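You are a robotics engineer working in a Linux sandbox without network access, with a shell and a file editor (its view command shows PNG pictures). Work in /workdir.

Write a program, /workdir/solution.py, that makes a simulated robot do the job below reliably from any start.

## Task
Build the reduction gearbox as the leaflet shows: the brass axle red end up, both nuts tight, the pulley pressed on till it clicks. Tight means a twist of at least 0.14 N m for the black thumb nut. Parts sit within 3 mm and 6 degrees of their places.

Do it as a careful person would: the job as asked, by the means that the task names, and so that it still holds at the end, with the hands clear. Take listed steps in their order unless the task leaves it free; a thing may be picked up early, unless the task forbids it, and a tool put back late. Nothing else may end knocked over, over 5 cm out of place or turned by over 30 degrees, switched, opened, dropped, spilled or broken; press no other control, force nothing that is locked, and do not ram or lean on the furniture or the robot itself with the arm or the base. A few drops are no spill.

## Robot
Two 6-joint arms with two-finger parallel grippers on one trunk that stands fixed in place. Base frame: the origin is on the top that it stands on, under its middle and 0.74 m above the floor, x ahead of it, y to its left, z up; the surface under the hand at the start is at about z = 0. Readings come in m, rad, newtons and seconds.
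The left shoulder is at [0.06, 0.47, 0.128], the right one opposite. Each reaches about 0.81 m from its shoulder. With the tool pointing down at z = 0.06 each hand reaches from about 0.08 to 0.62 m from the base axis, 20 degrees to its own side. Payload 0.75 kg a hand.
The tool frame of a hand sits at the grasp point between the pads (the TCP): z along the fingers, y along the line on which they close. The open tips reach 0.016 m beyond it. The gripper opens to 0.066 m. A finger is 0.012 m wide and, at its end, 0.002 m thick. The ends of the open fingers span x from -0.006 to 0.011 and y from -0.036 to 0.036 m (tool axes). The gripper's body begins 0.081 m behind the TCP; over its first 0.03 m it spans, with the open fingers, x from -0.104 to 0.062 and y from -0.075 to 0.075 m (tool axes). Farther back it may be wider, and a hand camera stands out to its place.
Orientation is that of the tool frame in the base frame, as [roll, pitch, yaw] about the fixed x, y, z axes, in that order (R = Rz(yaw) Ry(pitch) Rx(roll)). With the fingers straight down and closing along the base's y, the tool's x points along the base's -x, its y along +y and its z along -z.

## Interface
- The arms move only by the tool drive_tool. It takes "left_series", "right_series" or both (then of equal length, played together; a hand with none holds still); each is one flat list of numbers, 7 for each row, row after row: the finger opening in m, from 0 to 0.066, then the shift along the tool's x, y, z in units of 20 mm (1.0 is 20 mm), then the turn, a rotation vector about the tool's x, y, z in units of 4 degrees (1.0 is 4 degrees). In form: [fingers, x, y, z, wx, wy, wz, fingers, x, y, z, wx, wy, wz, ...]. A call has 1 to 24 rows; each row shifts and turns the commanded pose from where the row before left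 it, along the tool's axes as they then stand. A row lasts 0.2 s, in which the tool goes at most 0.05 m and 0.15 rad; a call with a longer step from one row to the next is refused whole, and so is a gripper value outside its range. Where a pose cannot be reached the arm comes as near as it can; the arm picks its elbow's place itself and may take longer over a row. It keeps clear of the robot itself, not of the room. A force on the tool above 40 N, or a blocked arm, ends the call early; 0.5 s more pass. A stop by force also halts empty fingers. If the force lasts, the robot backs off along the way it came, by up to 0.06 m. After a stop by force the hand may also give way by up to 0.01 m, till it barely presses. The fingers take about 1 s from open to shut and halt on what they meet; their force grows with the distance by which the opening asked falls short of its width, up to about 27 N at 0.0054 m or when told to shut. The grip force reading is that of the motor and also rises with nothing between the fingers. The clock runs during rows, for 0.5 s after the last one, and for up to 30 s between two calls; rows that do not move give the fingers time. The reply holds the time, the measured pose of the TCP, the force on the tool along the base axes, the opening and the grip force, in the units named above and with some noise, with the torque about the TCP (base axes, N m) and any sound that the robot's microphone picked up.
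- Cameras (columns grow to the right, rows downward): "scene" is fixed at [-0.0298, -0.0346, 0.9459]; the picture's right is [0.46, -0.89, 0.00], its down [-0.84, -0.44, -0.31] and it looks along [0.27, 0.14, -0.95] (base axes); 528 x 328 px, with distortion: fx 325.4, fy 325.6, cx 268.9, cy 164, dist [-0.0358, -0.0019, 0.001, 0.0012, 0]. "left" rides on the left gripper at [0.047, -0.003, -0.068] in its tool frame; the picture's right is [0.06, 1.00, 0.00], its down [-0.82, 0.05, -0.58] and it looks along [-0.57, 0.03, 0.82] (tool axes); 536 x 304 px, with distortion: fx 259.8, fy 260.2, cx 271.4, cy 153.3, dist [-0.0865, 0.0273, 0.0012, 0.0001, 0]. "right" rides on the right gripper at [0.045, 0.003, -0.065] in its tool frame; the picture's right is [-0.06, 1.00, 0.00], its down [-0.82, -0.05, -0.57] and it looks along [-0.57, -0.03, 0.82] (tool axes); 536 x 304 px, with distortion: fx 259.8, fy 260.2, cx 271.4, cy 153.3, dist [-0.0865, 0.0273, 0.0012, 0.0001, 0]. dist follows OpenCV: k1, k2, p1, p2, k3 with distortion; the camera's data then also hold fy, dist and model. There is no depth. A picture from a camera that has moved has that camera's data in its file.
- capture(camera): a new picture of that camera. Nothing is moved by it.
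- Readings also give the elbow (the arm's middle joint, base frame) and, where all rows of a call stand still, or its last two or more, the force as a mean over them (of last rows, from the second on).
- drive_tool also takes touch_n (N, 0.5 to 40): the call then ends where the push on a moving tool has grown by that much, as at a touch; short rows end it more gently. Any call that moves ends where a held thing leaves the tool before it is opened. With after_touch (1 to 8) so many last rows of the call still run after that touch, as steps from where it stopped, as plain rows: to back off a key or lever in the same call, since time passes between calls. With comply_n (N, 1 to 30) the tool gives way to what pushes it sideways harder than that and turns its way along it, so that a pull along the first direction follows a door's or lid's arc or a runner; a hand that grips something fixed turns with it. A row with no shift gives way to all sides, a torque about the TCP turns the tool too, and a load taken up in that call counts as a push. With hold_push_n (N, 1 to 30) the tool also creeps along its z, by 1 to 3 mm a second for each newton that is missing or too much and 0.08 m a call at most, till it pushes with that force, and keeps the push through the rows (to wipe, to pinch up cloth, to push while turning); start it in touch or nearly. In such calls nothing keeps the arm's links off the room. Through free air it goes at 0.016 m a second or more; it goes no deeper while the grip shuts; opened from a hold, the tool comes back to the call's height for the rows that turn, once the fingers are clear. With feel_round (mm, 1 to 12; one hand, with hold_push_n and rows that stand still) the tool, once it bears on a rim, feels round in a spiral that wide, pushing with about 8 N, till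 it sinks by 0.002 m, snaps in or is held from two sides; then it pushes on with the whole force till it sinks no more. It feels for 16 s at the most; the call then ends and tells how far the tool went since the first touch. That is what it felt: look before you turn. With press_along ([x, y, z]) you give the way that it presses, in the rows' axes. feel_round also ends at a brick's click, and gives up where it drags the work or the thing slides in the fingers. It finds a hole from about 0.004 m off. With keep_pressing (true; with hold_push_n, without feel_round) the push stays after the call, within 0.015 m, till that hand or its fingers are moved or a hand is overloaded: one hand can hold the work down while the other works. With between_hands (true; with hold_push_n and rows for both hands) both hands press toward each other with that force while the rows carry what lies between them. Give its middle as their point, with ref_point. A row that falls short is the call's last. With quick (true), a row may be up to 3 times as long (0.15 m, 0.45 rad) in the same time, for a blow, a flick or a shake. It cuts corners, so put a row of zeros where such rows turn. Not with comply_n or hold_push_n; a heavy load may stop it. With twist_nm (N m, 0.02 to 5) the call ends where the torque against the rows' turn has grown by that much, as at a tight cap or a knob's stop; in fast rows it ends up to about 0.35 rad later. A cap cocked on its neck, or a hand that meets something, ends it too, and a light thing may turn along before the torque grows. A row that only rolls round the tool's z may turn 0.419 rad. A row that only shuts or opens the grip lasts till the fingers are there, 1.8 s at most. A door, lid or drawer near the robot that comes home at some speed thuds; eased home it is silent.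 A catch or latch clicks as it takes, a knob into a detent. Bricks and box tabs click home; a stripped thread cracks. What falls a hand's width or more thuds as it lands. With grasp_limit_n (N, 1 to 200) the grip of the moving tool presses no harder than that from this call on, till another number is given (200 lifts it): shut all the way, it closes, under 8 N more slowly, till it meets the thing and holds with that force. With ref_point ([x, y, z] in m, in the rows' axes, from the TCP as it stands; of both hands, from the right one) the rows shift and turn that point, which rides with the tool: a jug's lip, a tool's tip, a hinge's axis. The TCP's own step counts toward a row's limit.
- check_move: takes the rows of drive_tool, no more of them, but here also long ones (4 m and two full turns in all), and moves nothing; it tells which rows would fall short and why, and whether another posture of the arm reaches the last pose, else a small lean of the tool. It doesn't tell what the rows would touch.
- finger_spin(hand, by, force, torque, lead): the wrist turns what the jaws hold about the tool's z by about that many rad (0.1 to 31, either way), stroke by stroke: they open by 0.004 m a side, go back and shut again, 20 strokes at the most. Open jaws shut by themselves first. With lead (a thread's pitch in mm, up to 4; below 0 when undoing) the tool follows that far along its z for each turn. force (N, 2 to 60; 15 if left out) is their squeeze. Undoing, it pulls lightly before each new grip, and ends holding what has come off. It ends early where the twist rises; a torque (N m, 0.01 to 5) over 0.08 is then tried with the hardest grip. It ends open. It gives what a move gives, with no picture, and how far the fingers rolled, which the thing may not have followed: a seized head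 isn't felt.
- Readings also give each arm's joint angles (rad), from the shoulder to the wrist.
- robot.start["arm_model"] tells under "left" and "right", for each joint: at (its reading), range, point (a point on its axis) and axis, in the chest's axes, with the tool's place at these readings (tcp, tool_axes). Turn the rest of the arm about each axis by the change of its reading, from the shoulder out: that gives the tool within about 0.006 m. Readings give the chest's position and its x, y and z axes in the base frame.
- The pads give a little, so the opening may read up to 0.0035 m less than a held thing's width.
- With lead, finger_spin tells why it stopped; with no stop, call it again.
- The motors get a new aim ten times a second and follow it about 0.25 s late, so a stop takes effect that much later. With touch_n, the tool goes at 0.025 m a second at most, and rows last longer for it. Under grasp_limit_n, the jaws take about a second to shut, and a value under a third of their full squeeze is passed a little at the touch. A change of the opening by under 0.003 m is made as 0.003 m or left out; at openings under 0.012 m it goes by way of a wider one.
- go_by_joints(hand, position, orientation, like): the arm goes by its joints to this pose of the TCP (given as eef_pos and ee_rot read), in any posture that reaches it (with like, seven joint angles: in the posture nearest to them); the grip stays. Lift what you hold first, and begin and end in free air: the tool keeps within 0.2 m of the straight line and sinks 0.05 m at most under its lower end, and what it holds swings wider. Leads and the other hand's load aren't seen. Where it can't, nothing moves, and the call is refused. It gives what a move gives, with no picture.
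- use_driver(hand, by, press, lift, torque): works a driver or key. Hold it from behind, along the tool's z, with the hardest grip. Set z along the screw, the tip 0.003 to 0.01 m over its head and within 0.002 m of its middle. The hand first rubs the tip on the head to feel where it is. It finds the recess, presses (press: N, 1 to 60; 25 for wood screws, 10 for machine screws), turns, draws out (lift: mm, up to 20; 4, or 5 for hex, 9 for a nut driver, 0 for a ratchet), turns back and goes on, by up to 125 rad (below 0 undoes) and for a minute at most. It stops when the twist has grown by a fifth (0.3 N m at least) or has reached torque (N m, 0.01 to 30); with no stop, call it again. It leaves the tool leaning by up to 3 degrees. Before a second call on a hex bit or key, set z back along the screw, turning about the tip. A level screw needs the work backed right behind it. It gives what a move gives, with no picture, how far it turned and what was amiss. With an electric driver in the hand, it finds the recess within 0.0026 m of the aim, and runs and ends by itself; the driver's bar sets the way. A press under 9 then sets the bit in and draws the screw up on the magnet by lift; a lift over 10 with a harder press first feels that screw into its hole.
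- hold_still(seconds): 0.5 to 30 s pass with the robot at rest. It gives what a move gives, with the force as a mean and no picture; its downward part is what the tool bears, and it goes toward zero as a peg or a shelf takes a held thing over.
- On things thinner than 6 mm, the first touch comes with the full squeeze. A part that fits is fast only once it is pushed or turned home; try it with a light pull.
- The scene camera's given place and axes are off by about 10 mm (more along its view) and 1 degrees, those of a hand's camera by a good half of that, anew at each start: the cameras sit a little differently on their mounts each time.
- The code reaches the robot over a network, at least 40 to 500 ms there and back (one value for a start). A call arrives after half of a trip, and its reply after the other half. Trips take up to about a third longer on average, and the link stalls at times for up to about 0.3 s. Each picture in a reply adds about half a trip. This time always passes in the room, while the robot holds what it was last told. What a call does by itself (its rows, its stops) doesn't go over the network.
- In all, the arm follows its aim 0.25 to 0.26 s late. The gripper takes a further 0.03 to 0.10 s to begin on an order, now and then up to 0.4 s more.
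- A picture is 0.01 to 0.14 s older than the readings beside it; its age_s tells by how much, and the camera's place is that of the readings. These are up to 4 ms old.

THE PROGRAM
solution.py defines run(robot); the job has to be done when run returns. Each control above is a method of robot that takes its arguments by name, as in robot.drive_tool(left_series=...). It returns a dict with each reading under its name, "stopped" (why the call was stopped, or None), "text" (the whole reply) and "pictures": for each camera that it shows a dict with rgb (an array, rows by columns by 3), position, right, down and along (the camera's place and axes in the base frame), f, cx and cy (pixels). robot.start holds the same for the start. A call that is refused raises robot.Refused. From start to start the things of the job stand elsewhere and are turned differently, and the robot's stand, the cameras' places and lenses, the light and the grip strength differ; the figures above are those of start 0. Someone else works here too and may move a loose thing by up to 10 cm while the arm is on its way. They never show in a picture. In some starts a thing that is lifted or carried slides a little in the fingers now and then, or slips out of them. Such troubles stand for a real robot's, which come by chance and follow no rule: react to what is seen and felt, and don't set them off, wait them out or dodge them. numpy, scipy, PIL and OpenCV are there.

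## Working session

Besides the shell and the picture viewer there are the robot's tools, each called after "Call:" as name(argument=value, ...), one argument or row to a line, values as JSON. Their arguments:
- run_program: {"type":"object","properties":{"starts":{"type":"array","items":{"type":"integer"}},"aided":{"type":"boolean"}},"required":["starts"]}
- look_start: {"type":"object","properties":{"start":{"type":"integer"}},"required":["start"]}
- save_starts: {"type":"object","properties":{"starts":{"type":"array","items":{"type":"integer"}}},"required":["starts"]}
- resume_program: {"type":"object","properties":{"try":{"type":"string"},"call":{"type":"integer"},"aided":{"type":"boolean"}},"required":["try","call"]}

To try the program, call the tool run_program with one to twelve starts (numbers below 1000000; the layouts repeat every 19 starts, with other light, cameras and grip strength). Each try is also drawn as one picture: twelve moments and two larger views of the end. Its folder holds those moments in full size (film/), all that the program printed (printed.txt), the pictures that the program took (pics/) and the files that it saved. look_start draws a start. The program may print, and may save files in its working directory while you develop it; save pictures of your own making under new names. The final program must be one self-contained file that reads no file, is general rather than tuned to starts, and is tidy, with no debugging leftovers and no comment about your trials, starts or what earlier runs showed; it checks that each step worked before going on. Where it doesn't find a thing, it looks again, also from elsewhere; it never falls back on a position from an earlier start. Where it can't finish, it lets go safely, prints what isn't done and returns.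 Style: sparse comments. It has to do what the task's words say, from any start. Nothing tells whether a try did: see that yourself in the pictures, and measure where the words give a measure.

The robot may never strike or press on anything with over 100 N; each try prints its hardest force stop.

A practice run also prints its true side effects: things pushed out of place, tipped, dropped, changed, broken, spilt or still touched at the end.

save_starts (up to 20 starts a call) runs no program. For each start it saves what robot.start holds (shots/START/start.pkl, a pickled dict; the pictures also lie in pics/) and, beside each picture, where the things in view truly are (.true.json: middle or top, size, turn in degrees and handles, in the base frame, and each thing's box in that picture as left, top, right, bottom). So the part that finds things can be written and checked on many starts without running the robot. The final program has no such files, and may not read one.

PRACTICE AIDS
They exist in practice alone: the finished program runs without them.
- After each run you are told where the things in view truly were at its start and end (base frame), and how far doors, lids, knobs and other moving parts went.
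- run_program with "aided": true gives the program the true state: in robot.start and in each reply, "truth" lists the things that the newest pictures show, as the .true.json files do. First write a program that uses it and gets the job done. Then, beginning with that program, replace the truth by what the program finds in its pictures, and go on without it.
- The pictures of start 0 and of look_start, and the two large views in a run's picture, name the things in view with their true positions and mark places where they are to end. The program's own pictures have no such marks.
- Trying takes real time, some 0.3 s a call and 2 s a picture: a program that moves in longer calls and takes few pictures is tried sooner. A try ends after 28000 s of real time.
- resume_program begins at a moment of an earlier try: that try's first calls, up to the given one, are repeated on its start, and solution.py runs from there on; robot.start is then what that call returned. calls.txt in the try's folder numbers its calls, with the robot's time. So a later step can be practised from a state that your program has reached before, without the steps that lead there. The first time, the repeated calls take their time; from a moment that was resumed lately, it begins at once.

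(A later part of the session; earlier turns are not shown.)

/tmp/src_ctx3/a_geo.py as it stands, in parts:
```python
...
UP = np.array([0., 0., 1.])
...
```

Call:
run_program(
  starts=[0,1,2,3,4,5,7,8,9,10,12,13],
  aided=true,
)

```text
start 0: the program ran to its end; ended at 477 s after 289 calls; force stops 0; side effects: none; picture: runs/025_start0/film.png
truly, at the start (base frame, m): gearbox bed middle [0.193, -0.076, 0.041], turned -177.0 degrees; pinion motor middle [0.263, 0.371, 0.018], turned -79.0 degrees; short collar middle [0.479, 0.175, 0.005], turned -52.0 degrees; white nylon gear middle [0.307, -0.212, 0.008], turned 140.0 degrees; yellow nylon gear middle [0.489, -0.007, 0.008], turned 86.0 degrees; green nylon gear middle [0.268, 0.138, 0.007], turned 87.0 degrees; bridge plate middle [0.415, 0.0, 0.015], turned -90.0 degrees; black thumb nut middle [0.488, -0.068, 0.006], turned 140.0 degrees; black thumb nut middle [0.263, 0.063, 0.006], turned -143.0 degrees; output pulley middle [0.235, -0.2, 0.007], turned 14.0 degrees; leaflet middle [0.634, 0.03, 0.133], turned -90.0 degrees; brass thumb nut middle [0.41, -0.334, 0.008], turned -90.0 degrees; long battery cell middle [0.227, -0.365, 0.012], turned -90.0 degrees; brass thumb nut middle [0.41, -0.39, 0.008], turned -90.0 degrees
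truly, at the end (base frame, m): gearbox bed middle [0.193, -0.076, 0.041], turned -177.0 degrees; pinion motor middle [0.248, -0.073, 0.024], turned -85.0 degrees; short steel axle middle [0.159, -0.006, 0.003], turned 140.0 degrees; short steel axle middle [0.218, -0.074, 0.049], turned -132.0 degrees; long output axle middle [0.23, 0.247, 0.037], turned -90.0 degrees; long collar middle [0.213, 0.073, 0.009], turned -79.0 degrees; white nylon gear middle [0.307, -0.212, 0.008], turned 140.0 degrees; yellow nylon gear middle [0.489, -0.007, 0.008], turned 86.0 degrees; green nylon gear middle [0.268, 0.138, 0.007], turned 87.0 degrees; bridge plate middle [0.415, 0.0, 0.015], turned -90.0 degrees; black thumb nut middle [0.488, -0.068, 0.006], turned 140.0 degrees; black thumb nut middle [0.263, 0.063, 0.006], turned -143.0 degrees; output pulley middle [0.235, -0.2, 0.007], turned 14.0 degrees; long battery cell middle [0.227, -0.365, 0.012], turned -90.0 degrees; tall spacer middle [0.345, -0.335, 0.014], turned -90.0 degrees; brass thumb nut middle [0.41, -0.334, 0.008], turned -90.0 degrees
earch steel axle true [218, -74] foot 22 tilt 0
[260] search steel axle true [218, -74] foot 22 tilt 0
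steel axle: the steel axle was not found; trying again
[260] TROUBLE the steel axle was not found 
[265] search steel axle true [218, -74] foot 22 tilt 0
[267] search steel axle true [218, -74] foot 22 tilt 0
[269] search steel axle true [218, -74] foot 22 tilt 0
[271] search steel axle true [218, -74] foot 22 tilt 0
[273] search steel axle true [218, -74] foot 22 tilt 0
steel axle: the steel axle was not found; trying again
[273] TROUBLE the steel axle was not found 
[278] search steel axle true [218, -74] foot 22 tilt 0
[280] search steel axle true [218, -74] foot 22 tilt 0
[282] search steel axle true [218, -74] foot 22 tilt 0
[284] search steel axle true [218, -74] foot 22 tilt 0
[286] search steel axle true [218, -74] foot 22 tilt 0
steel axle: the steel axle was not found; trying again
[286] TROUBLE the steel axle was not found 
[289] GAVE UP the steel axle could not be fitted
............................................................................................................................................................................................................................................................................................................................................................................................................................................................................................................................................................................................................................................................................................................................................................................................................................................................................................................................................................................................................................................................................................................................................................................................................................................................................................................................................................................................................................................................................................................................................................

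start 1: the program ran to its end; ended at 1445 s after 1026 calls; force stops 0; side effects: none; picture: runs/025_start1/film.png
truly, at the start (base frame, m): gearbox bed middle [0.311, -0.011, 0.041], turned -91.0 degrees; pinion motor middle [0.131, 0.037, 0.018], turned 87.0 degrees; short steel axle middle [0.23, 0.373, 0.031], turned -90.0 degrees; long output axle middle [0.23, 0.297, 0.037], turned -90.0 degrees; short collar middle [0.417, 0.178, 0.005], turned 9.0 degrees; long collar middle [0.224, 0.004, 0.009], turned 37.0 degrees; white nylon gear middle [0.189, 0.097, 0.008], turned 74.0 degrees; yellow nylon gear middle [0.389, 0.237, 0.008], turned 102.0 degrees; green nylon gear middle [0.14, 0.285, 0.007], turned 29.0 degrees; bridge plate middle [0.415, 0.05, 0.015], turned -90.0 degrees; black thumb nut middle [0.323, 0.2, 0.006], turned 33.0 degrees; black thumb nut middle [0.246, -0.047, 0.006], turned 142.0 degrees; output pulley middle [0.247, 0.21, 0.007], turned -18.0 degrees; tall spacer middle [0.345, -0.285, 0.014], turned -90.0 degrees; leaflet middle [0.61, 0.07, 0.133], turned -92.0 degrees; long battery cell middle [0.273, -0.315, 0.012], turned -90.0 degrees
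truly, at the end (base frame, m): gearbox bed middle [0.3, -0.025, 0.041], turned -95.0 degrees; pinion motor middle [0.305, 0.03, 0.024], turned 43.0 degrees; short steel axle middle [0.303, 0.0, 0.049], turned 131.0 degrees; short steel axle middle [0.3, -0.032, 0.049], turned -124.0 degrees; long output axle middle [0.297, -0.067, 0.055], turned -99.0 degrees; white nylon gear middle [0.303, 0.0, 0.042], turned 68.0 degrees; yellow nylon gear middle [0.3, -0.032, 0.051], turned 80.0 degrees; green nylon gear middle [0.296, -0.067, 0.059], turned 81.0 degrees; bridge plate middle [0.3, -0.025, 0.07], turned -95.0 degrees; black thumb nut middle [0.308, 0.059, 0.079], turned 169.0 degrees; black thumb nut middle [0.293, -0.108, 0.079], turned -140.0 degrees; output pulley middle [0.247, 0.21, 0.007], turned -18.0 degrees; tall spacer middle [0.345, -0.285, 0.014], turned -90.0 degrees; brass thumb nut middle [0.41, -0.284, 0.008], turned -90.0 degrees; long battery cell middle [0.273, -0.315, 0.012], turned -90.0 degrees; long battery cell middle [0.227, -0.315, 0.012], turned -90.0 degrees
humb nut 0.41 1.00 [ 267.8 -279.4] true [293, -108] foot 73 tilt 0
[1015] search thumb nut true [293, -108] foot 73 tilt 0
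[1017]   candidate thumb nut 0.44 1.00 [ 222.  -281.6] true [293, -108] foot 73 tilt 0
[1017]   candidate thumb nut 0.29 1.00 [539.1  55.6] true [308, 59] foot 73 tilt 0
[1017] search thumb nut true [293, -108] foot 73 tilt 0
[1019]   candidate thumb nut 0.63 1.00 [ 563.8 -117.3] true [293, -108] foot 73 tilt 0
[1019]   candidate thumb nut 0.54 1.00 [568.9  22. ] true [308, 59] foot 73 tilt 0
[1019]   candidate thumb nut 0.32 1.00 [550.1  15.7] true [308, 59] foot 73 tilt 0
[1019] search thumb nut true [293, -108] foot 73 tilt 0
[1021]   candidate thumb nut 0.48 1.00 [406.4 104.1] true [308, 59] foot 73 tilt 0
[1021] search thumb nut true [293, -108] foot 73 tilt 0
[1023] search thumb nut true [293, -108] foot 73 tilt 0
thumb nut: the thumb nut was not found; trying again
[1023] TROUBLE the thumb nut was not found 
[1026] GAVE UP the thumb nut could not be fitted
............................................................................................................................................................................................................................................................................................................................................................................................................................................................................................................................................................................................................................................................................................................................................................................................................................................................................................................................................................................................................................................................................................................................................................................................................................................................................................................................................................................................................................................................................................................................................................

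start 2: the program ran to its end; ended at 778 s after 516 calls; force stops 0; side effects: gb gear on the floor; picture: runs/025_start2/film.png
truly, at the start (base frame, m): gearbox bed middle [0.281, -0.011, 0.041], turned -83.0 degrees; pinion motor middle [0.177, 0.426, 0.018], turned 47.0 degrees; long collar middle [0.32, 0.154, 0.009], turned 175.0 degrees; white nylon gear middle [0.293, -0.17, 0.008], turned 16.0 degrees; yellow nylon gear middle [0.166, 0.239, 0.008], turned 173.0 degrees; green nylon gear middle [0.159, 0.154, 0.007], turned 78.0 degrees; bridge plate middle [0.415, 0.0, 0.015], turned -90.0 degrees; black thumb nut middle [0.071, -0.141, 0.006], turned 34.0 degrees; black thumb nut middle [0.285, -0.229, 0.006], turned 77.0 degrees; output pulley middle [0.191, -0.163, 0.007], turned 0.0 degrees; drive wheel middle [0.365, -0.46, 0.03], turned 90.0 degrees; brass thumb nut middle [0.41, -0.39, 0.008], turned -90.0 degrees; tall spacer middle [0.345, -0.385, 0.014], turned -90.0 degrees; robot chassis middle [0.31, -0.61, 0.042], turned -90.0 degrees; brass thumb nut middle [0.41, -0.334, 0.008], turned -90.0 degrees; tall spacer middle [0.345, -0.335, 0.014], turned -90.0 degrees
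truly, at the end (base frame, m): gearbox bed middle [0.281, -0.011, 0.041], turned -83.0 degrees; pinion motor middle [0.274, 0.044, 0.037], turned 142.0 degrees; short steel axle middle [0.278, 0.014, 0.049], turned -113.0 degrees; short steel axle middle [0.282, -0.018, 0.049], turned -111.0 degrees; long output axle middle [0.286, -0.083, 0.025], turned 78.0 degrees; short collar middle [0.282, -0.018, 0.039], turned 63.0 degrees; long collar middle [0.287, -0.053, 0.043], turned 173.0 degrees; yellow nylon gear middle [0.166, 0.239, 0.008], turned 173.0 degrees; green nylon gear middle [0.159, 0.154, 0.007], turned 78.0 degrees; bridge plate middle [0.415, 0.0, 0.015], turned -90.0 degrees; black thumb nut middle [0.071, -0.141, 0.006], turned 34.0 degrees; black thumb nut middle [0.285, -0.229, 0.006], turned 77.0 degrees; output pulley middle [0.191, -0.163, 0.007], turned 0.0 degrees; yellow drive motor middle [0.245, -0.465, 0.011], turned -90.0 degrees; drive wheel middle [0.365, -0.46, 0.03], turned 90.0 degrees; long battery cell middle [0.273, -0.365, 0.012], turned -90.0 degrees
-788] foot -749 tilt 90
[498] search white gear true [-1160, -788] foot -749 tilt 90
white gear: the white gear was not found; trying again
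[498] TROUBLE the white gear was not found 
[503] search white gear true [-1160, -788] foot -749 tilt 90
[505]   candidate white gear 0.34 1.00 [492.9  35.3] true [-1160, -788] foot -749 tilt 90
[505] search white gear true [-1160, -788] foot -749 tilt 90
[507]   candidate white gear 0.37 1.00 [ 527.2 -163.1] true [-1160, -788] foot -749 tilt 90
[507] search white gear true [-1160, -788] foot -749 tilt 90
[510]   candidate white gear 0.28 1.00 [510.8 -69.2] true [-1160, -788] foot -749 tilt 90
[510]   candidate white gear 0.26 0.90 [510.9 -99.4] true [-1160, -788] foot -749 tilt 90
[510] search white gear true [-1160, -788] foot -749 tilt 90
[513] search white gear true [-1160, -788] foot -749 tilt 90
white gear: the white gear was not found; trying again
[513] TROUBLE the white gear was not found 
[516] GAVE UP the white gear could not be fitted
............................................................................................................................................................................................................................................................................................................................................................................................................................................................................................................................................................................................................................................................................................................................................................................................................................................................................................................................................................................................................................................................................................................................................................................................................................................................................................................................................................................................................................................................................................................................................................

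start 3: the program ran to its end; ended at 1033 s after 692 calls; force stops 0; side effects: gb bridge is still touched; picture: runs/025_start3/film.png
truly, at the start (base frame, m): gearbox bed middle [0.175, 0.011, 0.041], turned 17.0 degrees; pinion motor middle [0.266, 0.392, 0.018], turned -151.0 degrees; short collar middle [0.473, -0.029, 0.005], turned 48.0 degrees; white nylon gear middle [0.285, -0.165, 0.008], turned -148.0 degrees; yellow nylon gear middle [0.459, 0.149, 0.008], turned 34.0 degrees; green nylon gear middle [0.318, 0.211, 0.007], turned 100.0 degrees; bridge plate middle [0.415, 0.0, 0.015], turned -90.0 degrees; black thumb nut middle [0.313, -0.034, 0.006], turned 169.0 degrees; black thumb nut middle [0.246, 0.146, 0.006], turned -97.0 degrees; output pulley middle [0.354, -0.226, 0.007], turned -134.0 degrees; drive wheel middle [0.365, -0.46, 0.03], turned 90.0 degrees; brass thumb nut middle [0.41, -0.39, 0.008], turned -90.0 degrees; tall spacer middle [0.345, -0.385, 0.014], turned -90.0 degrees; robot chassis middle [0.31, -0.61, 0.042], turned -90.0 degrees; brass thumb nut middle [0.41, -0.334, 0.008], turned -90.0 degrees; tall spacer middle [0.345, -0.335, 0.014], turned -90.0 degrees
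truly, at the end (base frame, m): gearbox bed middle [0.175, 0.011, 0.041], turned 17.0 degrees; short steel axle middle [0.182, 0.013, 0.049], turned -158.0 degrees; green nylon gear middle [0.215, 0.025, 0.059], turned 26.0 degrees; bridge plate middle [0.174, 0.011, 0.146], turned 17.0 degrees; black thumb nut middle [0.313, -0.034, 0.006], turned 169.0 degrees; black thumb nut middle [0.246, 0.146, 0.006], turned -97.0 degrees; output pulley middle [0.354, -0.226, 0.007], turned -134.0 degrees; yellow drive motor middle [0.245, -0.465, 0.011], turned -90.0 degrees; drive wheel middle [0.365, -0.46, 0.03], turned 90.0 degrees; long battery cell middle [0.273, -0.365, 0.012], turned -90.0 degrees; tall spacer middle [0.345, -0.385, 0.014], turned -90.0 degrees; long battery cell middle [0.227, -0.365, 0.012], turned -90.0 degrees; robot chassis middle [0.31, -0.61, 0.042], turned -90.0 degrees; tall spacer middle [0.345, -0.335, 0.014], turned -90.0 degrees; brass thumb nut middle [0.41, -0.39, 0.008], turned -90.0 degrees; brass thumb nut middle [0.41, -0.334, 0.008], turned -90.0 degrees
 0.69 0.71 [-0.  -0.2  1.2 -0.2  0.4 -0. ] at [170.4  11.6   1.2] true [175, 11] foot 0 tilt 0
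[686] held 23.40 0.82 0.74 moved [-0.2  0.   0.1] up [-15.7  -0. ] est [171.2  12.  133.4] true [176, 11] foot 131 tilt 1
[686] bed 0.00 0.00 [0. 0. 0. 0. 0. 0.] at [170.4  11.6   0. ] true [175, 11] foot 0 tilt 0
bridge plate: the bed is not where it was; trying again
[686] TROUBLE the bed is not where it was 
[689] held 23.40 0.86 0.74 moved [ 0.2 -0.  -0.2] up [-15.7  -0. ] est [164.   34.9 150.8] true [168, 33] foot 131 tilt 11
[689] bed 0.69 0.71 [-0.2 -0.   0.9 -0.1  0.3  0. ] at [170.2  11.5   0.9] true [175, 11] foot 0 tilt 0
[691] held 23.40 0.82 0.73 moved [ 0.2  0.  -0.2] up [-15.7  -0. ] est [169.5  11.3 133.3] true [174, 11] foot 131 tilt 1
[691] bed 0.00 0.00 [0. 0. 0. 0. 0. 0.] at [170.2  11.5   0. ] true [175, 11] foot 0 tilt 0
bridge plate: the bed is not where it was; trying again
[691] TROUBLE the bed is not where it was 
[692] GAVE UP the bridge plate could not be fitted
........................................................................................................................................................................................................................................................................................................................................................................................................................................................................................................................................................................................................................................................................................................................................................................................................................................................................................................................................................................................................................................................................................................................................................................................................................................................................................................................................................................................................................................................................................................................................................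....

start 4: the program crashed; ended at 43 s after 30 calls; force stops 0; side effects: none; picture: runs/025_start4/film.png
truly, at the start (base frame, m): gearbox bed middle [0.275, -0.046, 0.041], turned -96.0 degrees; pinion motor middle [0.101, 0.159, 0.018], turned 140.0 degrees; white nylon gear middle [0.138, 0.053, 0.008], turned 68.0 degrees; yellow nylon gear middle [0.292, 0.112, 0.008], turned 75.0 degrees; green nylon gear middle [0.407, 0.093, 0.007], turned -84.0 degrees; bridge plate middle [0.365, -0.05, 0.015], turned -90.0 degrees; black thumb nut middle [0.232, -0.34, 0.006], turned 106.0 degrees; black thumb nut middle [0.084, -0.279, 0.006], turned 177.0 degrees; output pulley middle [0.335, -0.193, 0.007], turned 59.0 degrees; leaflet middle [0.584, -0.02, 0.133], turned -90.0 degrees; tall spacer middle [0.295, -0.385, 0.014], turned -90.0 degrees; brass thumb nut middle [0.36, -0.384, 0.008], turned -90.0 degrees; long battery cell middle [0.223, -0.415, 0.012], turned -90.0 degrees; long battery cell middle [0.177, -0.415, 0.012], turned -90.0 degrees; drive wheel middle [0.315, -0.51, 0.03], turned 90.0 degrees
truly, at the end (base frame, m): gearbox bed middle [0.275, -0.046, 0.041], turned -96.0 degrees; pinion motor middle [0.101, 0.159, 0.018], turned 140.0 degrees; short steel axle middle [0.18, 0.273, 0.031], turned -90.0 degrees; white nylon gear middle [0.138, 0.053, 0.008], turned 68.0 degrees; yellow nylon gear middle [0.292, 0.112, 0.008], turned 75.0 degrees; green nylon gear middle [0.407, 0.093, 0.007], turned -84.0 degrees; bridge plate middle [0.365, -0.05, 0.015], turned -90.0 degrees; black thumb nut middle [0.232, -0.34, 0.006], turned 106.0 degrees; black thumb nut middle [0.084, -0.279, 0.006], turned 177.0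 degrees; output pulley middle [0.335, -0.193, 0.007], turned 59.0 degrees; drive wheel middle [0.315, -0.51, 0.03], turned 90.0 degrees; tall spacer middle [0.295, -0.435, 0.014], turned -90.0 degrees; long battery cell middle [0.223, -0.415, 0.012], turned -90.0 degrees; tall spacer middle [0.295, -0.385, 0.014], turned -90.0 degrees; yellow drive motor middle [0.195, -0.515, 0.011], turned -90.0 degrees; brass thumb nut middle [0.36, -0.44, 0.008], turned -90.0 degrees
Traceback (most recent call last):
  File "solution.py", line 1623, in run
    job=Job(robot); job.survey()
                    ~~~~~~~~~~^^
  File "solution.py", line 1027, in survey
    views = self.sweep()
  File "solution.py", line 1018, in sweep
    self.travel(arm.polar(*spot, 200))
    ~~~~~~~~~~~^^^^^^^^^^^^^^^^^^^^^^^
  File "solution.py", line 991, in travel
    self.move(end, 40)
    ~~~~~~~~~^^^^^^^^^
  File "solution.py", line 974, in move
    raise Trouble(f'the {self.arm.side} hand was stopped: {self.arm.reply["stopped"]}')
<run_path>.Trouble: the left hand was stopped: stopped in row 9 (left hand): the arm was blocked; the commanded pose is now the measured one

start 5: the program ran to its end; ended at 868 s after 594 calls; force stops 0; side effects: gb bridge is still touched; picture: runs/025_start5/film.png
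truly, at the start (base frame, m): gearbox bed middle [0.2, 0.07, 0.041], turned -175.0 degrees; pinion motor middle [0.255, -0.092, 0.018], turned -25.0 degrees; short collar middle [0.464, 0.033, 0.005], turned -81.0 degrees; long collar middle [0.206, 0.007, 0.009], turned 156.0 degrees; white nylon gear middle [0.33, -0.175, 0.008], turned -179.0 degrees; yellow nylon gear middle [0.136, 0.169, 0.008], turned 30.0 degrees; green nylon gear middle [0.443, 0.345, 0.007], turned -53.0 degrees; bridge plate middle [0.415, 0.0, 0.015], turned -90.0 degrees; black thumb nut middle [0.353, -0.016, 0.006], turned 18.0 degrees; output pulley middle [0.192, -0.179, 0.007], turned 78.0 degrees; leaflet middle [0.627, 0.019, 0.133], turned -88.0 degrees; tall spacer middle [0.345, -0.335, 0.014], turned -90.0 degrees; brass thumb nut middle [0.41, -0.334, 0.008], turned -90.0 degrees; long battery cell middle [0.273, -0.365, 0.012], turned -90.0 degrees; long battery cell middle [0.227, -0.365, 0.012], turned -90.0 degrees
truly, at the end (base frame, m): gearbox bed middle [0.2, 0.07, 0.041], turned -175.0 degrees; pinion motor middle [0.255, 0.075, 0.024], turned 24.0 degrees; white nylon gear middle [0.226, 0.072, 0.042], turned 170.0 degrees; yellow nylon gear middle [0.194, 0.07, 0.051], turned 47.0 degrees; green nylon gear middle [0.159, 0.066, 0.059], turned -46.0 degrees; bridge plate middle [0.2, 0.071, 0.142], turned -176.0 degrees; black thumb nut middle [0.434, -0.166, 0.006], turned 81.0 degrees; output pulley middle [0.192, -0.179, 0.007], turned 78.0 degrees; yellow drive motor middle [0.245, -0.465, 0.011], turned -90.0 degrees; drive wheel middle [0.365, -0.46, 0.03], turned 90.0 degrees; long battery cell middle [0.273, -0.365, 0.012], turned -90.0 degrees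; tall spacer middle [0.345, -0.385, 0.014], turned -90.0 degrees; long battery cell middle [0.227, -0.365, 0.012], turned -90.0 degrees; robot chassis middle [0.31, -0.61, 0.042], turned -90.0 degrees; tall spacer middle [0.345, -0.335, 0.014], turned -90.0 degrees; brass thumb nut middle [0.41, -0.39, 0.008], turned -90.0 degrees
 0.70 0.69 [ 0.3 -0.1  0.8  0.  -0.4  0.1] at [201.7  72.7   0.8] true [200, 70] foot 0 tilt 0
[588] held 23.30 0.90 0.74 moved [ 0.1 -0.  -0.1] up [-15.9  -0. ] est [203.2  71.5 131.9] true [201, 70] foot 131 tilt 1
[588] bed 0.00 0.00 [0. 0. 0. 0. 0. 0.] at [201.7  72.7   0. ] true [200, 70] foot 0 tilt 0
bridge plate: the bed is not where it was; trying again
[588] TROUBLE the bed is not where it was 
[591] held 23.30 0.90 0.74 moved [-0.1  0.   0.1] up [-15.9  -0. ] est [202.7  73.7 156.9] true [201, 70] foot 121 tilt 21
[591] bed 0.70 0.69 [ 0.1  0.2  0.5  0.  -0.4 -0. ] at [201.6  72.6   0.5] true [200, 70] foot 0 tilt 0
[593] held 23.30 0.90 0.74 moved [ 0.1 -0.  -0.1] up [-15.9  -0. ] est [201.8  72.6 131.6] true [200, 71] foot 130 tilt 1
[593] bed 0.00 0.00 [0. 0. 0. 0. 0. 0.] at [201.6  72.6   0. ] true [200, 70] foot 0 tilt 0
bridge plate: the bed is not where it was; trying again
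[593] TROUBLE the bed is not where it was 
[594] GAVE UP the bridge plate could not be fitted
............................................................................................................................................................................................................................................................................................................................................................................................................................................................................................................................................................................................................................................................................................................................................................................................................................................................................................................................................................................................................................................................................................................................................................................................................................................................................................................................................................................................................................................................................................................................................................

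start 7: the program ran to its end; ended at 803 s after 526 calls; force stops 0; side effects: gb bridge is still touched; picture: runs/025_start7/film.png
truly, at the start (base frame, m): gearbox bed middle [0.295, 0.03, 0.041], turned -90.0 degrees; pinion motor middle [0.365, 0.08, 0.018], turned 95.0 degrees; short collar middle [0.353, -0.036, 0.005], turned 88.0 degrees; white nylon gear middle [0.2, -0.013, 0.008], turned 177.0 degrees; yellow nylon gear middle [0.289, 0.201, 0.008], turned 159.0 degrees; green nylon gear middle [0.308, 0.302, 0.007], turned -133.0 degrees; bridge plate middle [0.415, 0.0, 0.015], turned -90.0 degrees; black thumb nut middle [0.191, 0.084, 0.006], turned 155.0 degrees; black thumb nut middle [0.285, -0.231, 0.006], turned -159.0 degrees; output pulley middle [0.281, -0.134, 0.007], turned 12.0 degrees; leaflet middle [0.615, 0.025, 0.133], turned -95.0 degrees; tall spacer middle [0.345, -0.335, 0.014], turned -90.0 degrees; brass thumb nut middle [0.41, -0.334, 0.008], turned -90.0 degrees; long battery cell middle [0.273, -0.365, 0.012], turned -90.0 degrees; long battery cell middle [0.227, -0.365, 0.012], turned -90.0 degrees; tall spacer middle [0.345, -0.385, 0.014], turned -90.0 degrees
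truly, at the end (base frame, m): gearbox bed middle [0.295, 0.03, 0.041], turned -90.0 degrees; pinion motor middle [0.295, 0.085, 0.024], turned 123.0 degrees; white nylon gear middle [0.295, 0.055, 0.042], turned 170.0 degrees; yellow nylon gear middle [0.295, 0.023, 0.051], turned 138.0 degrees; green nylon gear middle [0.294, -0.013, 0.059], turned -169.0 degrees; bridge plate middle [0.295, 0.031, 0.144], turned -90.0 degrees; black thumb nut middle [0.191, 0.084, 0.006], turned 155.0 degrees; black thumb nut middle [0.285, -0.231, 0.006], turned -159.0 degrees; output pulley middle [0.281, -0.134, 0.007], turned 12.0 degrees; yellow drive motor middle [0.245, -0.465, 0.011], turned -90.0 degrees; drive wheel middle [0.365, -0.46, 0.03], turned 90.0 degrees; long battery cell middle [0.273, -0.365, 0.012], turned -90.0 degrees; tall spacer middle [0.345, -0.385, 0.014], turned -90.0 degrees; long battery cell middle [0.227, -0.365, 0.012], turned -90.0 degrees; robot chassis middle [0.31, -0.61, 0.042], turned -90.0 degrees; tall spacer middle [0.345, -0.335, 0.014], turned -90.0 degrees
8] bed 0.67 0.69 [-0.1 -0.   0.4 -0.1  0.2 -0.1] at [291.1  29.7   0.4] true [295, 30] foot 0 tilt 0
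[520] held 23.40 0.83 0.74 moved [ 0.1  0.  -0.1] up [-16.   -0.1] est [290.   29.1 134.1] true [294, 29] foot 133 tilt 1
[520] bed 0.00 0.00 [0. 0. 0. 0. 0. 0.] at [291.1  29.7   0. ] true [295, 30] foot 0 tilt 0
bridge plate: the bed is not where it was; trying again
[520] TROUBLE the bed is not where it was 
[523] held 23.40 0.83 0.74 moved [-0.1 -0.   0.1] up [-16.   -0.1] est [265.8  29.2 153. ] true [270, 30] foot 134 tilt 11
[523] bed 0.65 0.69 [0.4 0.1 0.4 0.1 0.4 0.1] at [291.2  29.3   0.4] true [295, 30] foot 0 tilt 0
[525] held 23.40 0.83 0.74 moved [ 0.1  0.  -0.1] up [-16.   -0.1] est [291.1  29.9 132.8] true [295, 30] foot 132 tilt 0
[525] bed 0.00 0.00 [0. 0. 0. 0. 0. 0.] at [291.2  29.3   0. ] true [295, 30] foot 0 tilt 0
bridge plate: the bed is not where it was; trying again
[525] TROUBLE the bed is not where it was 
[526] GAVE UP the bridge plate could not be fitted
............................................................................................................................................................................................................................................................................................................................................................................................................................................................................................................................................................................................................................................................................................................................................................................................................................................................................................................................................................................................................................................................................................................................................................................................................................................................................................................................................................................................................................................................................................................................................................

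start 8: the program ran to its end; ended at 869 s after 554 calls; force stops 0; side effects: gb bridge is still touched; picture: runs/025_start8/film.png
truly, at the start (base frame, m): gearbox bed middle [0.417, 0.343, 0.041], turned -120.0 degrees; pinion motor middle [0.245, 0.03, 0.018], turned -171.0 degrees; short steel axle middle [0.23, 0.285, 0.031], turned -90.0 degrees; long output axle middle [0.23, 0.247, 0.037], turned -90.0 degrees; short collar middle [0.355, 0.01, 0.005], turned -60.0 degrees; long collar middle [0.302, 0.324, 0.009], turned 174.0 degrees; white nylon gear middle [0.177, -0.211, 0.008], turned -10.0 degrees; yellow nylon gear middle [0.287, 0.159, 0.008], turned -160.0 degrees; green nylon gear middle [0.201, 0.17, 0.007], turned -26.0 degrees; bridge plate middle [0.415, 0.0, 0.015], turned -90.0 degrees; black thumb nut middle [0.198, 0.048, 0.006], turned 123.0 degrees; black thumb nut middle [0.289, 0.07, 0.006], turned -79.0 degrees; output pulley middle [0.237, -0.135, 0.007], turned 84.0 degrees; leaflet middle [0.585, -0.058, 0.133], turned -84.0 degrees; tall spacer middle [0.345, -0.335, 0.014], turned -90.0 degrees; brass thumb nut middle [0.41, -0.334, 0.008], turned -90.0 degrees
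truly, at the end (base frame, m): gearbox bed middle [0.417, 0.343, 0.041], turned -120.0 degrees; short steel axle middle [0.413, 0.337, 0.049], turned -35.0 degrees; white nylon gear middle [0.43, 0.365, 0.042], turned -172.0 degrees; yellow nylon gear middle [0.413, 0.337, 0.051], turned -66.0 degrees; green nylon gear middle [0.396, 0.306, 0.059], turned 50.0 degrees; bridge plate middle [0.415, 0.341, 0.145], turned -120.0 degrees; black thumb nut middle [0.198, 0.048, 0.006], turned 123.0 degrees; black thumb nut middle [0.289, 0.07, 0.006], turned -79.0 degrees; output pulley middle [0.237, -0.135, 0.007], turned 84.0 degrees; drive wheel middle [0.365, -0.46, 0.03], turned 90.0 degrees; yellow drive motor middle [0.245, -0.465, 0.011], turned -90.0 degrees; long battery cell middle [0.273, -0.365, 0.012], turned -90.0 degrees; tall spacer middle [0.345, -0.385, 0.014], turned -90.0 degrees; robot chassis middle [0.31, -0.61, 0.042], turned -90.0 degrees; long battery cell middle [0.227, -0.365, 0.012], turned -90.0 degrees; tall spacer middle [0.345, -0.335, 0.014], turned -90.0 degrees
0.71 0.72 [ 0.1  0.   0.3  0.3 -0.3 -0. ] at [421.1 342.3   0.3] true [417, 343] foot 0 tilt 0
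[548] held 23.40 0.91 0.72 moved [0.  0.  0.1] up [-15.9  -0.3] est [421.7 341.1 132.7] true [418, 341] foot 131 tilt 0
[548] bed 0.00 0.00 [0. 0. 0. 0. 0. 0.] at [421.1 342.3   0. ] true [417, 343] foot 0 tilt 0
bridge plate: the bed is not where it was; trying again
[548] TROUBLE the bed is not where it was 
[551] held 23.40 0.88 0.72 moved [-0. -0. -0.] up [-15.9  -0.2] est [416.6 344.7 154.9] true [414, 343] foot 119 tilt 21
[551] bed 0.71 0.72 [ 0.  -0.   0.3  0.3 -0.2 -0. ] at [421.1 342.3   0.3] true [417, 343] foot 0 tilt 0
[553] held 23.40 0.91 0.72 moved [-0.   0.   0.1] up [-15.8  -0.2] est [419.2 340.6 133.2] true [416, 340] foot 131 tilt 0
[553] bed 0.00 0.00 [0. 0. 0. 0. 0. 0.] at [421.1 342.3   0. ] true [417, 343] foot 0 tilt 0
bridge plate: the bed is not where it was; trying again
[553] TROUBLE the bed is not where it was 
[554] GAVE UP the bridge plate could not be fitted
........................................................................................................................................................................................................................................................................................................................................................................................................................................................................................................................................................................................................................................................................................................................................................................................................................................................................................................................................................................................................................................................................................................................................................................................................................................................................................................................................................................................................................................................................................................................................................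....

start 9: the program ran to its end; ended at 600 s after 381 calls; force stops 0; side effects: none; picture: runs/025_start9/film.png
truly, at the start (base frame, m): gearbox bed middle [0.199, 0.077, 0.041], turned -69.0 degrees; pinion motor middle [0.491, 0.154, 0.018], turned 142.0 degrees; short collar middle [0.405, 0.202, 0.005], turned 6.0 degrees; white nylon gear middle [0.281, -0.212, 0.008], turned 17.0 degrees; yellow nylon gear middle [0.051, 0.131, 0.008], turned 26.0 degrees; green nylon gear middle [0.401, 0.27, 0.007], turned 61.0 degrees; bridge plate middle [0.415, 0.05, 0.015], turned -90.0 degrees; black thumb nut middle [0.366, 0.142, 0.006], turned 106.0 degrees; black thumb nut middle [0.349, -0.067, 0.006], turned -59.0 degrees; output pulley middle [0.342, 0.087, 0.007], turned -123.0 degrees; drive wheel middle [0.365, -0.41, 0.03], turned 90.0 degrees; robot chassis middle [0.31, -0.56, 0.042], turned -90.0 degrees; brass thumb nut middle [0.41, -0.34, 0.008], turned -90.0 degrees; tall spacer middle [0.345, -0.335, 0.014], turned -90.0 degrees; yellow drive motor middle [0.245, -0.415, 0.011], turned -90.0 degrees; brass thumb nut middle [0.41, -0.284, 0.008], turned -90.0 degrees
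truly, at the end (base frame, m): gearbox bed middle [0.199, 0.077, 0.041], turned -69.0 degrees; pinion motor middle [0.179, 0.129, 0.024], turned 74.0 degrees; short steel axle middle [0.19, 0.101, 0.049], turned -124.0 degrees; short steel axle middle [0.201, 0.07, 0.049], turned -100.0 degrees; long output axle middle [0.204, 0.235, 0.003], turned -41.0 degrees; long collar middle [0.121, 0.35, 0.009], turned -29.0 degrees; white nylon gear middle [0.281, -0.212, 0.008], turned 17.0 degrees; yellow nylon gear middle [0.051, 0.131, 0.008], turned 26.0 degrees; green nylon gear middle [0.401, 0.27, 0.007], turned 61.0 degrees; bridge plate middle [0.415, 0.05, 0.015], turned -90.0 degrees; black thumb nut middle [0.366, 0.142, 0.006], turned 106.0 degrees; black thumb nut middle [0.349, -0.067, 0.006], turned -59.0 degrees; output pulley middle [0.342, 0.087, 0.007], turned -123.0 degrees; robot chassis middle [0.31, -0.56, 0.042], turned -90.0 degrees; yellow drive motor middle [0.245, -0.415, 0.011], turned -90.0 degrees; drive wheel middle [0.365, -0.41, 0.03], turned 90.0 degrees
rch brass axle true None
[350] search brass axle true [204, 235] foot -1 tilt 90
[352] search brass axle true [204, 235] foot -1 tilt 90
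brass axle: the brass axle was not found; trying again
[352] TROUBLE the brass axle was not found 
[357] search brass axle true [204, 235] foot -1 tilt 90
[359] search brass axle true [204, 235] foot -1 tilt 90
[361] search brass axle true None
[363] search brass axle true [204, 235] foot -1 tilt 90
[365] search brass axle true [204, 235] foot -1 tilt 90
brass axle: the brass axle was not found; trying again
[365] TROUBLE the brass axle was not found 
[370] search brass axle true [204, 235] foot -1 tilt 90
[372] search brass axle true [204, 235] foot -1 tilt 90
[374] search brass axle true None
[376] search brass axle true [204, 235] foot -1 tilt 90
[378] search brass axle true [204, 235] foot -1 tilt 90
brass axle: the brass axle was not found; trying again
[378] TROUBLE the brass axle was not found 
[381] GAVE UP the brass axle could not be fitted
............................................................................................................................................................................................................................................................................................................................................................................................................................................................................................................................................................................................................................................................................................................................................................................................................................................................................................................................................................................................................................................................................................................................................................................................................................................................................................................................................................................................................................................................................................................................................................

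start 10: the program crashed; ended at 41 s after 30 calls; force stops 0; side effects: none; picture: runs/025_start10/film.png
truly, at the start (base frame, m): gearbox bed middle [0.256, -0.061, 0.041], turned 82.0 degrees; pinion motor middle [0.107, 0.164, 0.018], turned 169.0 degrees; short collar middle [0.256, 0.138, 0.005], turned -122.0 degrees; white nylon gear middle [0.155, -0.149, 0.008], turned -119.0 degrees; yellow nylon gear middle [0.426, -0.035, 0.008], turned 61.0 degrees; green nylon gear middle [0.365, 0.113, 0.007], turned 79.0 degrees; bridge plate middle [0.365, -0.05, 0.015], turned -90.0 degrees; black thumb nut middle [0.137, -0.022, 0.006], turned 74.0 degrees; black thumb nut middle [0.19, 0.136, 0.006], turned -64.0 degrees; output pulley middle [0.25, -0.279, 0.007], turned -150.0 degrees; leaflet middle [0.573, -0.004, 0.133], turned -89.0 degrees; tall spacer middle [0.295, -0.385, 0.014], turned -90.0 degrees; brass thumb nut middle [0.36, -0.384, 0.008], turned -90.0 degrees
truly, at the end (base frame, m): gearbox bed middle [0.256, -0.061, 0.041], turned 82.0 degrees; pinion motor middle [0.107, 0.164, 0.018], turned 169.0 degrees; short steel axle middle [0.18, 0.273, 0.031], turned -90.0 degrees; white nylon gear middle [0.155, -0.149, 0.008], turned -119.0 degrees; yellow nylon gear middle [0.426, -0.035, 0.008], turned 61.0 degrees; green nylon gear middle [0.365, 0.113, 0.007], turned 79.0 degrees; bridge plate middle [0.365, -0.05, 0.015], turned -90.0 degrees; black thumb nut middle [0.137, -0.022, 0.006], turned 74.0 degrees; black thumb nut middle [0.19, 0.136, 0.006], turned -64.0 degrees; output pulley middle [0.25, -0.279, 0.007], turned -150.0 degrees; drive wheel middle [0.315, -0.51, 0.03], turned 90.0 degrees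; tall spacer middle [0.295, -0.435, 0.014], turned -90.0 degrees; long battery cell middle [0.223, -0.415, 0.012], turned -90.0 degrees; tall spacer middle [0.295, -0.385, 0.014], turned -90.0 degrees; yellow drive motor middle [0.195, -0.515, 0.011], turned -90.0 degrees; brass thumb nut middle [0.36, -0.44, 0.008], turned -90.0 degrees
Traceback (most recent call last):
  File "solution.py", line 1623, in run
    job=Job(robot); job.survey()
                    ~~~~~~~~~~^^
  File "solution.py", line 1027, in survey
    views = self.sweep()
  File "solution.py", line 1018, in sweep
    self.travel(arm.polar(*spot, 200))
    ~~~~~~~~~~~^^^^^^^^^^^^^^^^^^^^^^^
  File "solution.py", line 991, in travel
    self.move(end, 40)
    ~~~~~~~~~^^^^^^^^^
  File "solution.py", line 974, in move
    raise Trouble(f'the {self.arm.side} hand was stopped: {self.arm.reply["stopped"]}')
<run_path>.Trouble: the left hand was stopped: stopped in row 9 (left hand): the arm was blocked; the commanded pose is now the measured one

start 12: the program ran to its end; ended at 1102 s after 720 calls; force stops 0; side effects: none; picture: runs/025_start12/film.png
truly, at the start (base frame, m): gearbox bed middle [0.125, -0.025, 0.041], turned 69.0 degrees; pinion motor middle [0.058, 0.112, 0.018], turned -112.0 degrees; short collar middle [0.133, 0.339, 0.005], turned 144.0 degrees; long collar middle [0.343, 0.316, 0.009], turned 27.0 degrees; white nylon gear middle [0.315, -0.109, 0.008], turned 86.0 degrees; yellow nylon gear middle [0.249, 0.224, 0.008], turned 112.0 degrees; green nylon gear middle [0.134, 0.232, 0.007], turned -149.0 degrees; bridge plate middle [0.415, 0.1, 0.015], turned -90.0 degrees; black thumb nut middle [0.218, 0.122, 0.006], turned -27.0 degrees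; black thumb nut middle [0.338, 0.008, 0.006], turned -80.0 degrees; output pulley middle [0.206, -0.181, 0.007], turned 74.0 degrees; tall spacer middle [0.345, -0.235, 0.014], turned -90.0 degrees; long battery cell middle [0.273, -0.265, 0.012], turned -90.0 degrees; long battery cell middle [0.227, -0.265, 0.012], turned -90.0 degrees; tall spacer middle [0.345, -0.285, 0.014], turned -90.0 degrees; leaflet middle [0.581, 0.241, 0.133], turned -98.0 degrees
truly, at the end (base frame, m): gearbox bed middle [0.126, -0.026, 0.041], turned 71.0 degrees; long output axle middle [0.141, 0.013, 0.055], turned -136.0 degrees; white nylon gear middle [0.118, -0.05, 0.042], turned 105.0 degrees; yellow nylon gear middle [0.129, -0.02, 0.051], turned 89.0 degrees; green nylon gear middle [0.141, 0.013, 0.059], turned -152.0 degrees; bridge plate middle [0.127, -0.027, 0.07], turned 71.0 degrees; black thumb nut middle [0.154, 0.053, 0.079], turned 108.0 degrees; black thumb nut middle [0.099, -0.105, 0.079], turned 127.0 degrees; output pulley middle [0.141, 0.013, 0.084], turned 87.0 degrees; robot chassis middle [0.31, -0.51, 0.042], turned -90.0 degrees; yellow drive motor middle [0.245, -0.365, 0.011], turned -90.0 degrees; drive wheel middle [0.365, -0.36, 0.03], turned 90.0 degrees; tall spacer middle [0.345, -0.285, 0.014], turned -90.0 degrees; long battery cell middle [0.273, -0.265, 0.012], turned -90.0 degrees; long battery cell middle [0.227, -0.265, 0.012], turned -90.0 degrees; brass thumb nut middle [0.41, -0.29, 0.008], turned -90.0 degrees
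26, -26] foot 0 tilt 0
[704] held 32.80 0.96 0.67 moved [ 0.1 -0.  -0.1] up [0.  0.4] est [140.   15.2  95.5] true [141, 14] foot 96 tilt 0
[704] bed 0.82 0.15 [-0.2 -0.3  0.  -0.   0.   0.1] at [125.1 -25.4   1. ] true [126, -26] foot 0 tilt 0
[705] hover [0. 0.] [-1.7 -0.1  3.5]
[706] hover [0. 0.] [ 0.5 -0.   3.7]
[707]   down 0.00 [ 0.7  0.2 -1.1] [0.1 2.6 0.1] 
[708]   down -2.50 [ 0.8  0.2 -1.6] [-0.2  1.9  0.2] 
[709]   down -5.00 [-0.2 -0.6 -3.8] [-0.3 -1.4  0.2] 
[710] press 4 [-1.3 -0.6 78.7] [-0.2  0.8  1.3] 
[711] press 4 [-0.2  0.  76. ] [0.3 1.7 6.3] 
[712] press 4 [-0.5  0.  76. ] [-0.2 -0.3  6.6] 
[713] press 8 [ 0.1 -0.  75.8] [ 0.2  0.9 11.1] 
[714] press 12 [-0.1 -0.  75.6] [-0.6 -0.1 12.7] 
[715] press 16 [-0.7  0.3 74.5] [-0.1  0.2 14.6] ['heard: snap']
[719] bed 0.78 0.43 [ 1.1  0.1 -0.9 -0.2 -0.4 -0.2] at [125.3 -24.4   0.1] true [126, -26] foot 0 tilt 0
[719] inspect pulley 0.90 1.00 [ 0.3  0.  -0.9] true [141, 13] foot 77 tilt 0
[720] ALL DONE 1102.40 1675.26
.........................................................................................................................................................................................................................................................................................................................................................................................................................................................................................................................................................................................................................................................................................................................................................................................................................................................................................................................................................................................................................................................................................................................................................................................................................................................................................................................................................................................................................................................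...................................................................................................

start 13: the program ran to its end; ended at 1385 s after 1090 calls; force stops 0; side effects: gb nut is still touched; picture: runs/025_start13/film.png
truly, at the start (base frame, m): gearbox bed middle [0.313, -0.004, 0.041], turned 108.0 degrees; pinion motor middle [0.223, 0.011, 0.018], turned 90.0 degrees; short steel axle middle [0.23, 0.323, 0.031], turned -90.0 degrees; short steel axle middle [0.23, 0.285, 0.031], turned -90.0 degrees; long output axle middle [0.23, 0.247, 0.037], turned -90.0 degrees; long collar middle [0.15, 0.291, 0.009], turned 16.0 degrees; white nylon gear middle [0.483, -0.21, 0.008], turned -115.0 degrees; yellow nylon gear middle [0.111, 0.096, 0.008], turned 43.0 degrees; green nylon gear middle [0.422, 0.217, 0.007], turned -156.0 degrees; bridge plate middle [0.415, 0.0, 0.015], turned -90.0 degrees; black thumb nut middle [0.263, 0.188, 0.006], turned 110.0 degrees; black thumb nut middle [0.143, -0.022, 0.006], turned 47.0 degrees; output pulley middle [0.253, -0.175, 0.007], turned 114.0 degrees; drive wheel middle [0.365, -0.46, 0.03], turned 90.0 degrees; brass thumb nut middle [0.41, -0.39, 0.008], turned -90.0 degrees; tall spacer middle [0.345, -0.385, 0.014], turned -90.0 degrees
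truly, at the end (base frame, m): gearbox bed middle [0.301, -0.01, 0.044], turned 101.0 degrees; pinion motor middle [0.312, -0.065, 0.03], turned 74.0 degrees; white nylon gear middle [0.306, -0.034, 0.047], turned 15.0 degrees; yellow nylon gear middle [0.3, -0.003, 0.055], turned 57.0 degrees; green nylon gear middle [0.293, 0.032, 0.061], turned 180.0 degrees; bridge plate middle [0.301, -0.009, 0.074], turned 101.0 degrees; black thumb nut middle [0.317, -0.092, 0.099], turned -67.0 degrees; black thumb nut middle [0.317, -0.091, 0.087], turned 64.0 degrees; output pulley middle [0.253, -0.175, 0.007], turned 114.0 degrees; tall spacer middle [0.345, -0.335, 0.014], turned -90.0 degrees; brass thumb nut middle [0.41, -0.334, 0.008], turned -90.0 degrees; long battery cell middle [0.273, -0.365, 0.012], turned -90.0 degrees; long battery cell middle [0.227, -0.365, 0.012], turned -90.0 degrees; tall spacer middle [0.345, -0.385, 0.014], turned -90.0 degrees; brass thumb nut middle [0.41, -0.39, 0.008], turned -90.0 degrees; leaflet middle [0.627, 0.111, 0.133], turned -91.0 degrees

[1075] held 20.50 0.77 0.67 moved [ 0.  -0.  -0.1] up [-16.7  -1.4] est [333.4 -86.6  85.6] true [329, -90] foot 73 tilt 0
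[1076] hover [0.5 0.2] [-1.1 -0.7  4. ]
[1077] hover [0.5 0.2] [-1.  -0.7  4. ]
[1078] hover [0.5 0.2] [-0.9 -0.7  4.1]
[1079]   down 0.00 [-1.1 -0.7  4. ] [ 0.1 -7.7 16. ] 
[1080] held 20.70 0.79 0.69 moved [-0.1 -0.1 -0. ] up [-16.8  -1.4] est [333.4 -86.3  85.6] true [329, -90] foot 73 tilt 0
[1081] hover [0.5 0.2] [-0.9 -0.6  3.9]
[1082] hover [0.5 0.2] [-0.8 -0.6  3.9]
[1083] hover [0.5 0.2] [-0.8 -0.6  3.7]
[1084]   down 0.00 [ 0.5  0.6 -4.4] [ 2.5 -5.5 10.4] 
[1085]   down -2.50 [ 0.5  0.6 -4.3] [ 0.9 -7.5 10.7] 
[1086]   down -5.00 [ 0.6  0.8 -5.6] [ 0.5 -6.2 13.6] 
[1087] turned [ 1.3 -1.7 75.6] [ 2.3 -7.3 13.9]
[1088] pull [ 1.4 -1.7 75.7] [ 3.2 -2.7  7.9]
[1089] pull [ 0.9 -0.6 75.9] [ 2.2 -4.3  5.8]
thumb nut: the thread did not take the nut; trying again
[1089] TROUBLE the thread did not take the nut 
[1090] GAVE UP the thumb nut could not be fitted
............................................................................................................................................................................................................................................................................................................................................................................................................................................................................................................................................................................................................................................................................................................................................................................................................................................................................................................................................................................................................................................................................................................................................................................................................................................................................................................................................................................................................................................................................................................................................................
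```

```bash
cd /workdir && cat > dev/tb.sh <<'E'
#!/bin/bash
# first troubles of each start of a run
for d in /workdir/runs/$1_start*; do echo "== $(basename $d)"; grep -E "TROUBLE|GAVE UP|ALL DONE|Error|heard: [^s]" $d/printed.txt | cut -c1-${3:-150} | head -${2:-4}; done
E
chmod +x dev/tb.sh; dev/tb.sh 025 4
```

```text
== 025_start0
[78] TROUBLE the motor is not where it was 
[151] TROUBLE the part slipped out of the fingers ['heard: thud', 'stopped in row 13 (left hand): the held thing left the tool; the commanded pose is 
[208] TROUBLE the steel axle was not found 
[221] TROUBLE the steel axle was not found 
== 025_start1
[148] TROUBLE the steel axle did not go down 
[519] TROUBLE the bed was not found 
[528] TROUBLE the bed is not where it was 
[533] TROUBLE the bed is not where it was 
== 025_start10
== 025_start12
[148] TROUBLE the steel axle did not go down 
[287] TROUBLE the short collar is not where it was 
[720] ALL DONE 1102.40 1675.26
== 025_start13
[224] TROUBLE the brass axle did not go down 
[422] TROUBLE the green gear is not where it was 
[823] TROUBLE the nut did not get tight ['stopped in row 3 (right hand): the torque grew by the amount asked; the commanded pose is now the measured o
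[840] TROUBLE the part slipped out of the fingers ['stopped in row 8 (right hand): the held thing left the tool; the commanded pose is now the measure
== 025_start2
[257] TROUBLE the brass axle did not go down 
[288] TROUBLE the brass axle did not go down 
[424] TROUBLE the part slipped out of the fingers ['stopped in row 11 (right hand): the held thing left the tool; the commanded pose is now the measur
[438] TROUBLE the white gear was not found 
== 025_start3
[145] TROUBLE the steel axle did not go down 
[204] TROUBLE the steel axle did not go down 
[273] TROUBLE the brass axle did not go down 
[293] TROUBLE the brass axle did not go down 
== 025_start4
== 025_start5
[212] TROUBLE the steel axle did not go down 
[563] TROUBLE the bed is not where it was 
[568] TROUBLE the bed is not where it was 
[573] TROUBLE the bed is not where it was 
== 025_start7
[143] TROUBLE the steel axle did not go down 
[163] TROUBLE the steel axle did not go down 
[214] TROUBLE the steel axle did not go down 
[495] TROUBLE the bed is not where it was 
== 025_start8
[232] TROUBLE the brass axle did not go down 
[523] TROUBLE the bed is not where it was 
[528] TROUBLE the bed is not where it was 
[533] TROUBLE the bed is not where it was 
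== 025_start9
[164] TROUBLE the steel axle did not go down 
[191] TROUBLE the steel axle did not go down 
[208] TROUBLE the steel axle did not go down 
[300] TROUBLE the part slipped out of the fingers ['heard: thud', 'stopped in row 6 (left hand): the held thing left the tool; the commanded pose is n
```

```bash
cd /workdir && grep -B26 -m1 TROUBLE runs/025_start0/printed.txt | cut -c1-175; echo; grep -B12 -m1 TROUBLE runs/025_start9/printed.txt | cut -c1-175
```

```text
[71] calib right [-1.3 -1.   0.7  4.  -0.5 -7.   0.1  0.   0.1  0.1  0.1  0. ] [-0.1  0.1 -2.1 -0.1 -0.1 -0. ]
[71] calib left [ 1.  -0.6  0.9 -3.  -0.6 -3.4  0.1  0.   0.2  0.1  0.1  0. ] [-0.3 -0.2 -1.   0.4 -0.1 -0. ]
[71]   found bed [194.1 -76.3] 13
[71]   found bridge plate [416.5  -0.1] 6
[71]   found rack [230.4 284.3] 2
[71]   found green gear [269.5 138.3] 6
[71]   found yellow gear [490.7  -6.6] 4
[71]   found pulley [ 236.2 -200.2] 13
[71]   found white gear [ 308.1 -211.9] 4
[71]   found thumb nut [264.3  63.3] 12
[71]   found thumb nut [489.3 -67.5] 5
[71]   found short collar [480.3 174.8] 6
[71]   found long collar [214.5  73.4] 15
[71]   found motor [262.8 370.4] 2
[71]   found steel axle [230.4 322.3] 0
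[71]   found steel axle [230.4 284.3] 0
[71]   found brass axle [230.5 246.3] 0
[71] === plan Step(kind='motor', x=-55.0, seat=6, mouth=22) 4.04 left [-0.5 -0.2  2.6  0.   0.7  0.1]
[75] sees motor 0.59 1.00 [-1.2  0.1 -0.5  0.2  0.1 -0.1] in tool [  6.6  -2.6 131.7] true [263, 371] foot 0 tilt 0
[77] settled 1 [-1.  -0.5 -0. ] [-1.4 -0.5 -0.4]
[78] sees motor 0.03 1.00 [ 3.   3.1  0.   0.1 -0.1 -1.5] in tool [ 8.6  4.7 64.6] true [331, 368] foot 0 tilt 0
motor: the motor is not where it was; trying again
[78] TROUBLE the motor is not where it was 

[156] bed 0.79 0.51 [ 0.  -0.1  0.2 -0.  -0.   0. ] at [197.1  77.4   0.1] true [199, 77] foot 0 tilt 0
[157] hover [0. 0.] [-0.7 -0.6  2.4]
[158] hover [0. 0.] [0.2 0.3 2.3]
[159]   down 0.00 [ 1.2 -0.6  0.3] [-0.3 -0.8 -0.4] 
[160]   down -2.50 [ 1.4 -0.5 -0.9] [0.2 0.3 0.7] 
[161]   down -5.00 [ 0.9 -0.3 -4.7] [ 0.7 -1.9  0.9] 
[162] lower 2.34 [ 0.9 -0.7  3.5] [ 0.   0.3 -1.1] 
[163] lower -2 [ 0.9 -0.6  0.7] [0.1 0.  0.3] 
[164] held 4.80 0.75 0.43 moved [-4.1  0.4  3.6] up [ 0.5 -0.6] est [189.6  96.1  19.2] true [190, 100] foot 22 tilt 1
[164] bed 0.79 0.45 [-0.1 -0.4  0.4  0.  -0.1  0. ] at [196.6  77.3   0.5] true [199, 77] foot 0 tilt 0
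[164] lowered [ 5.2  0.1 -3.2]
steel axle: the steel axle did not go down; trying again
[164] TROUBLE the steel axle did not go down 
```

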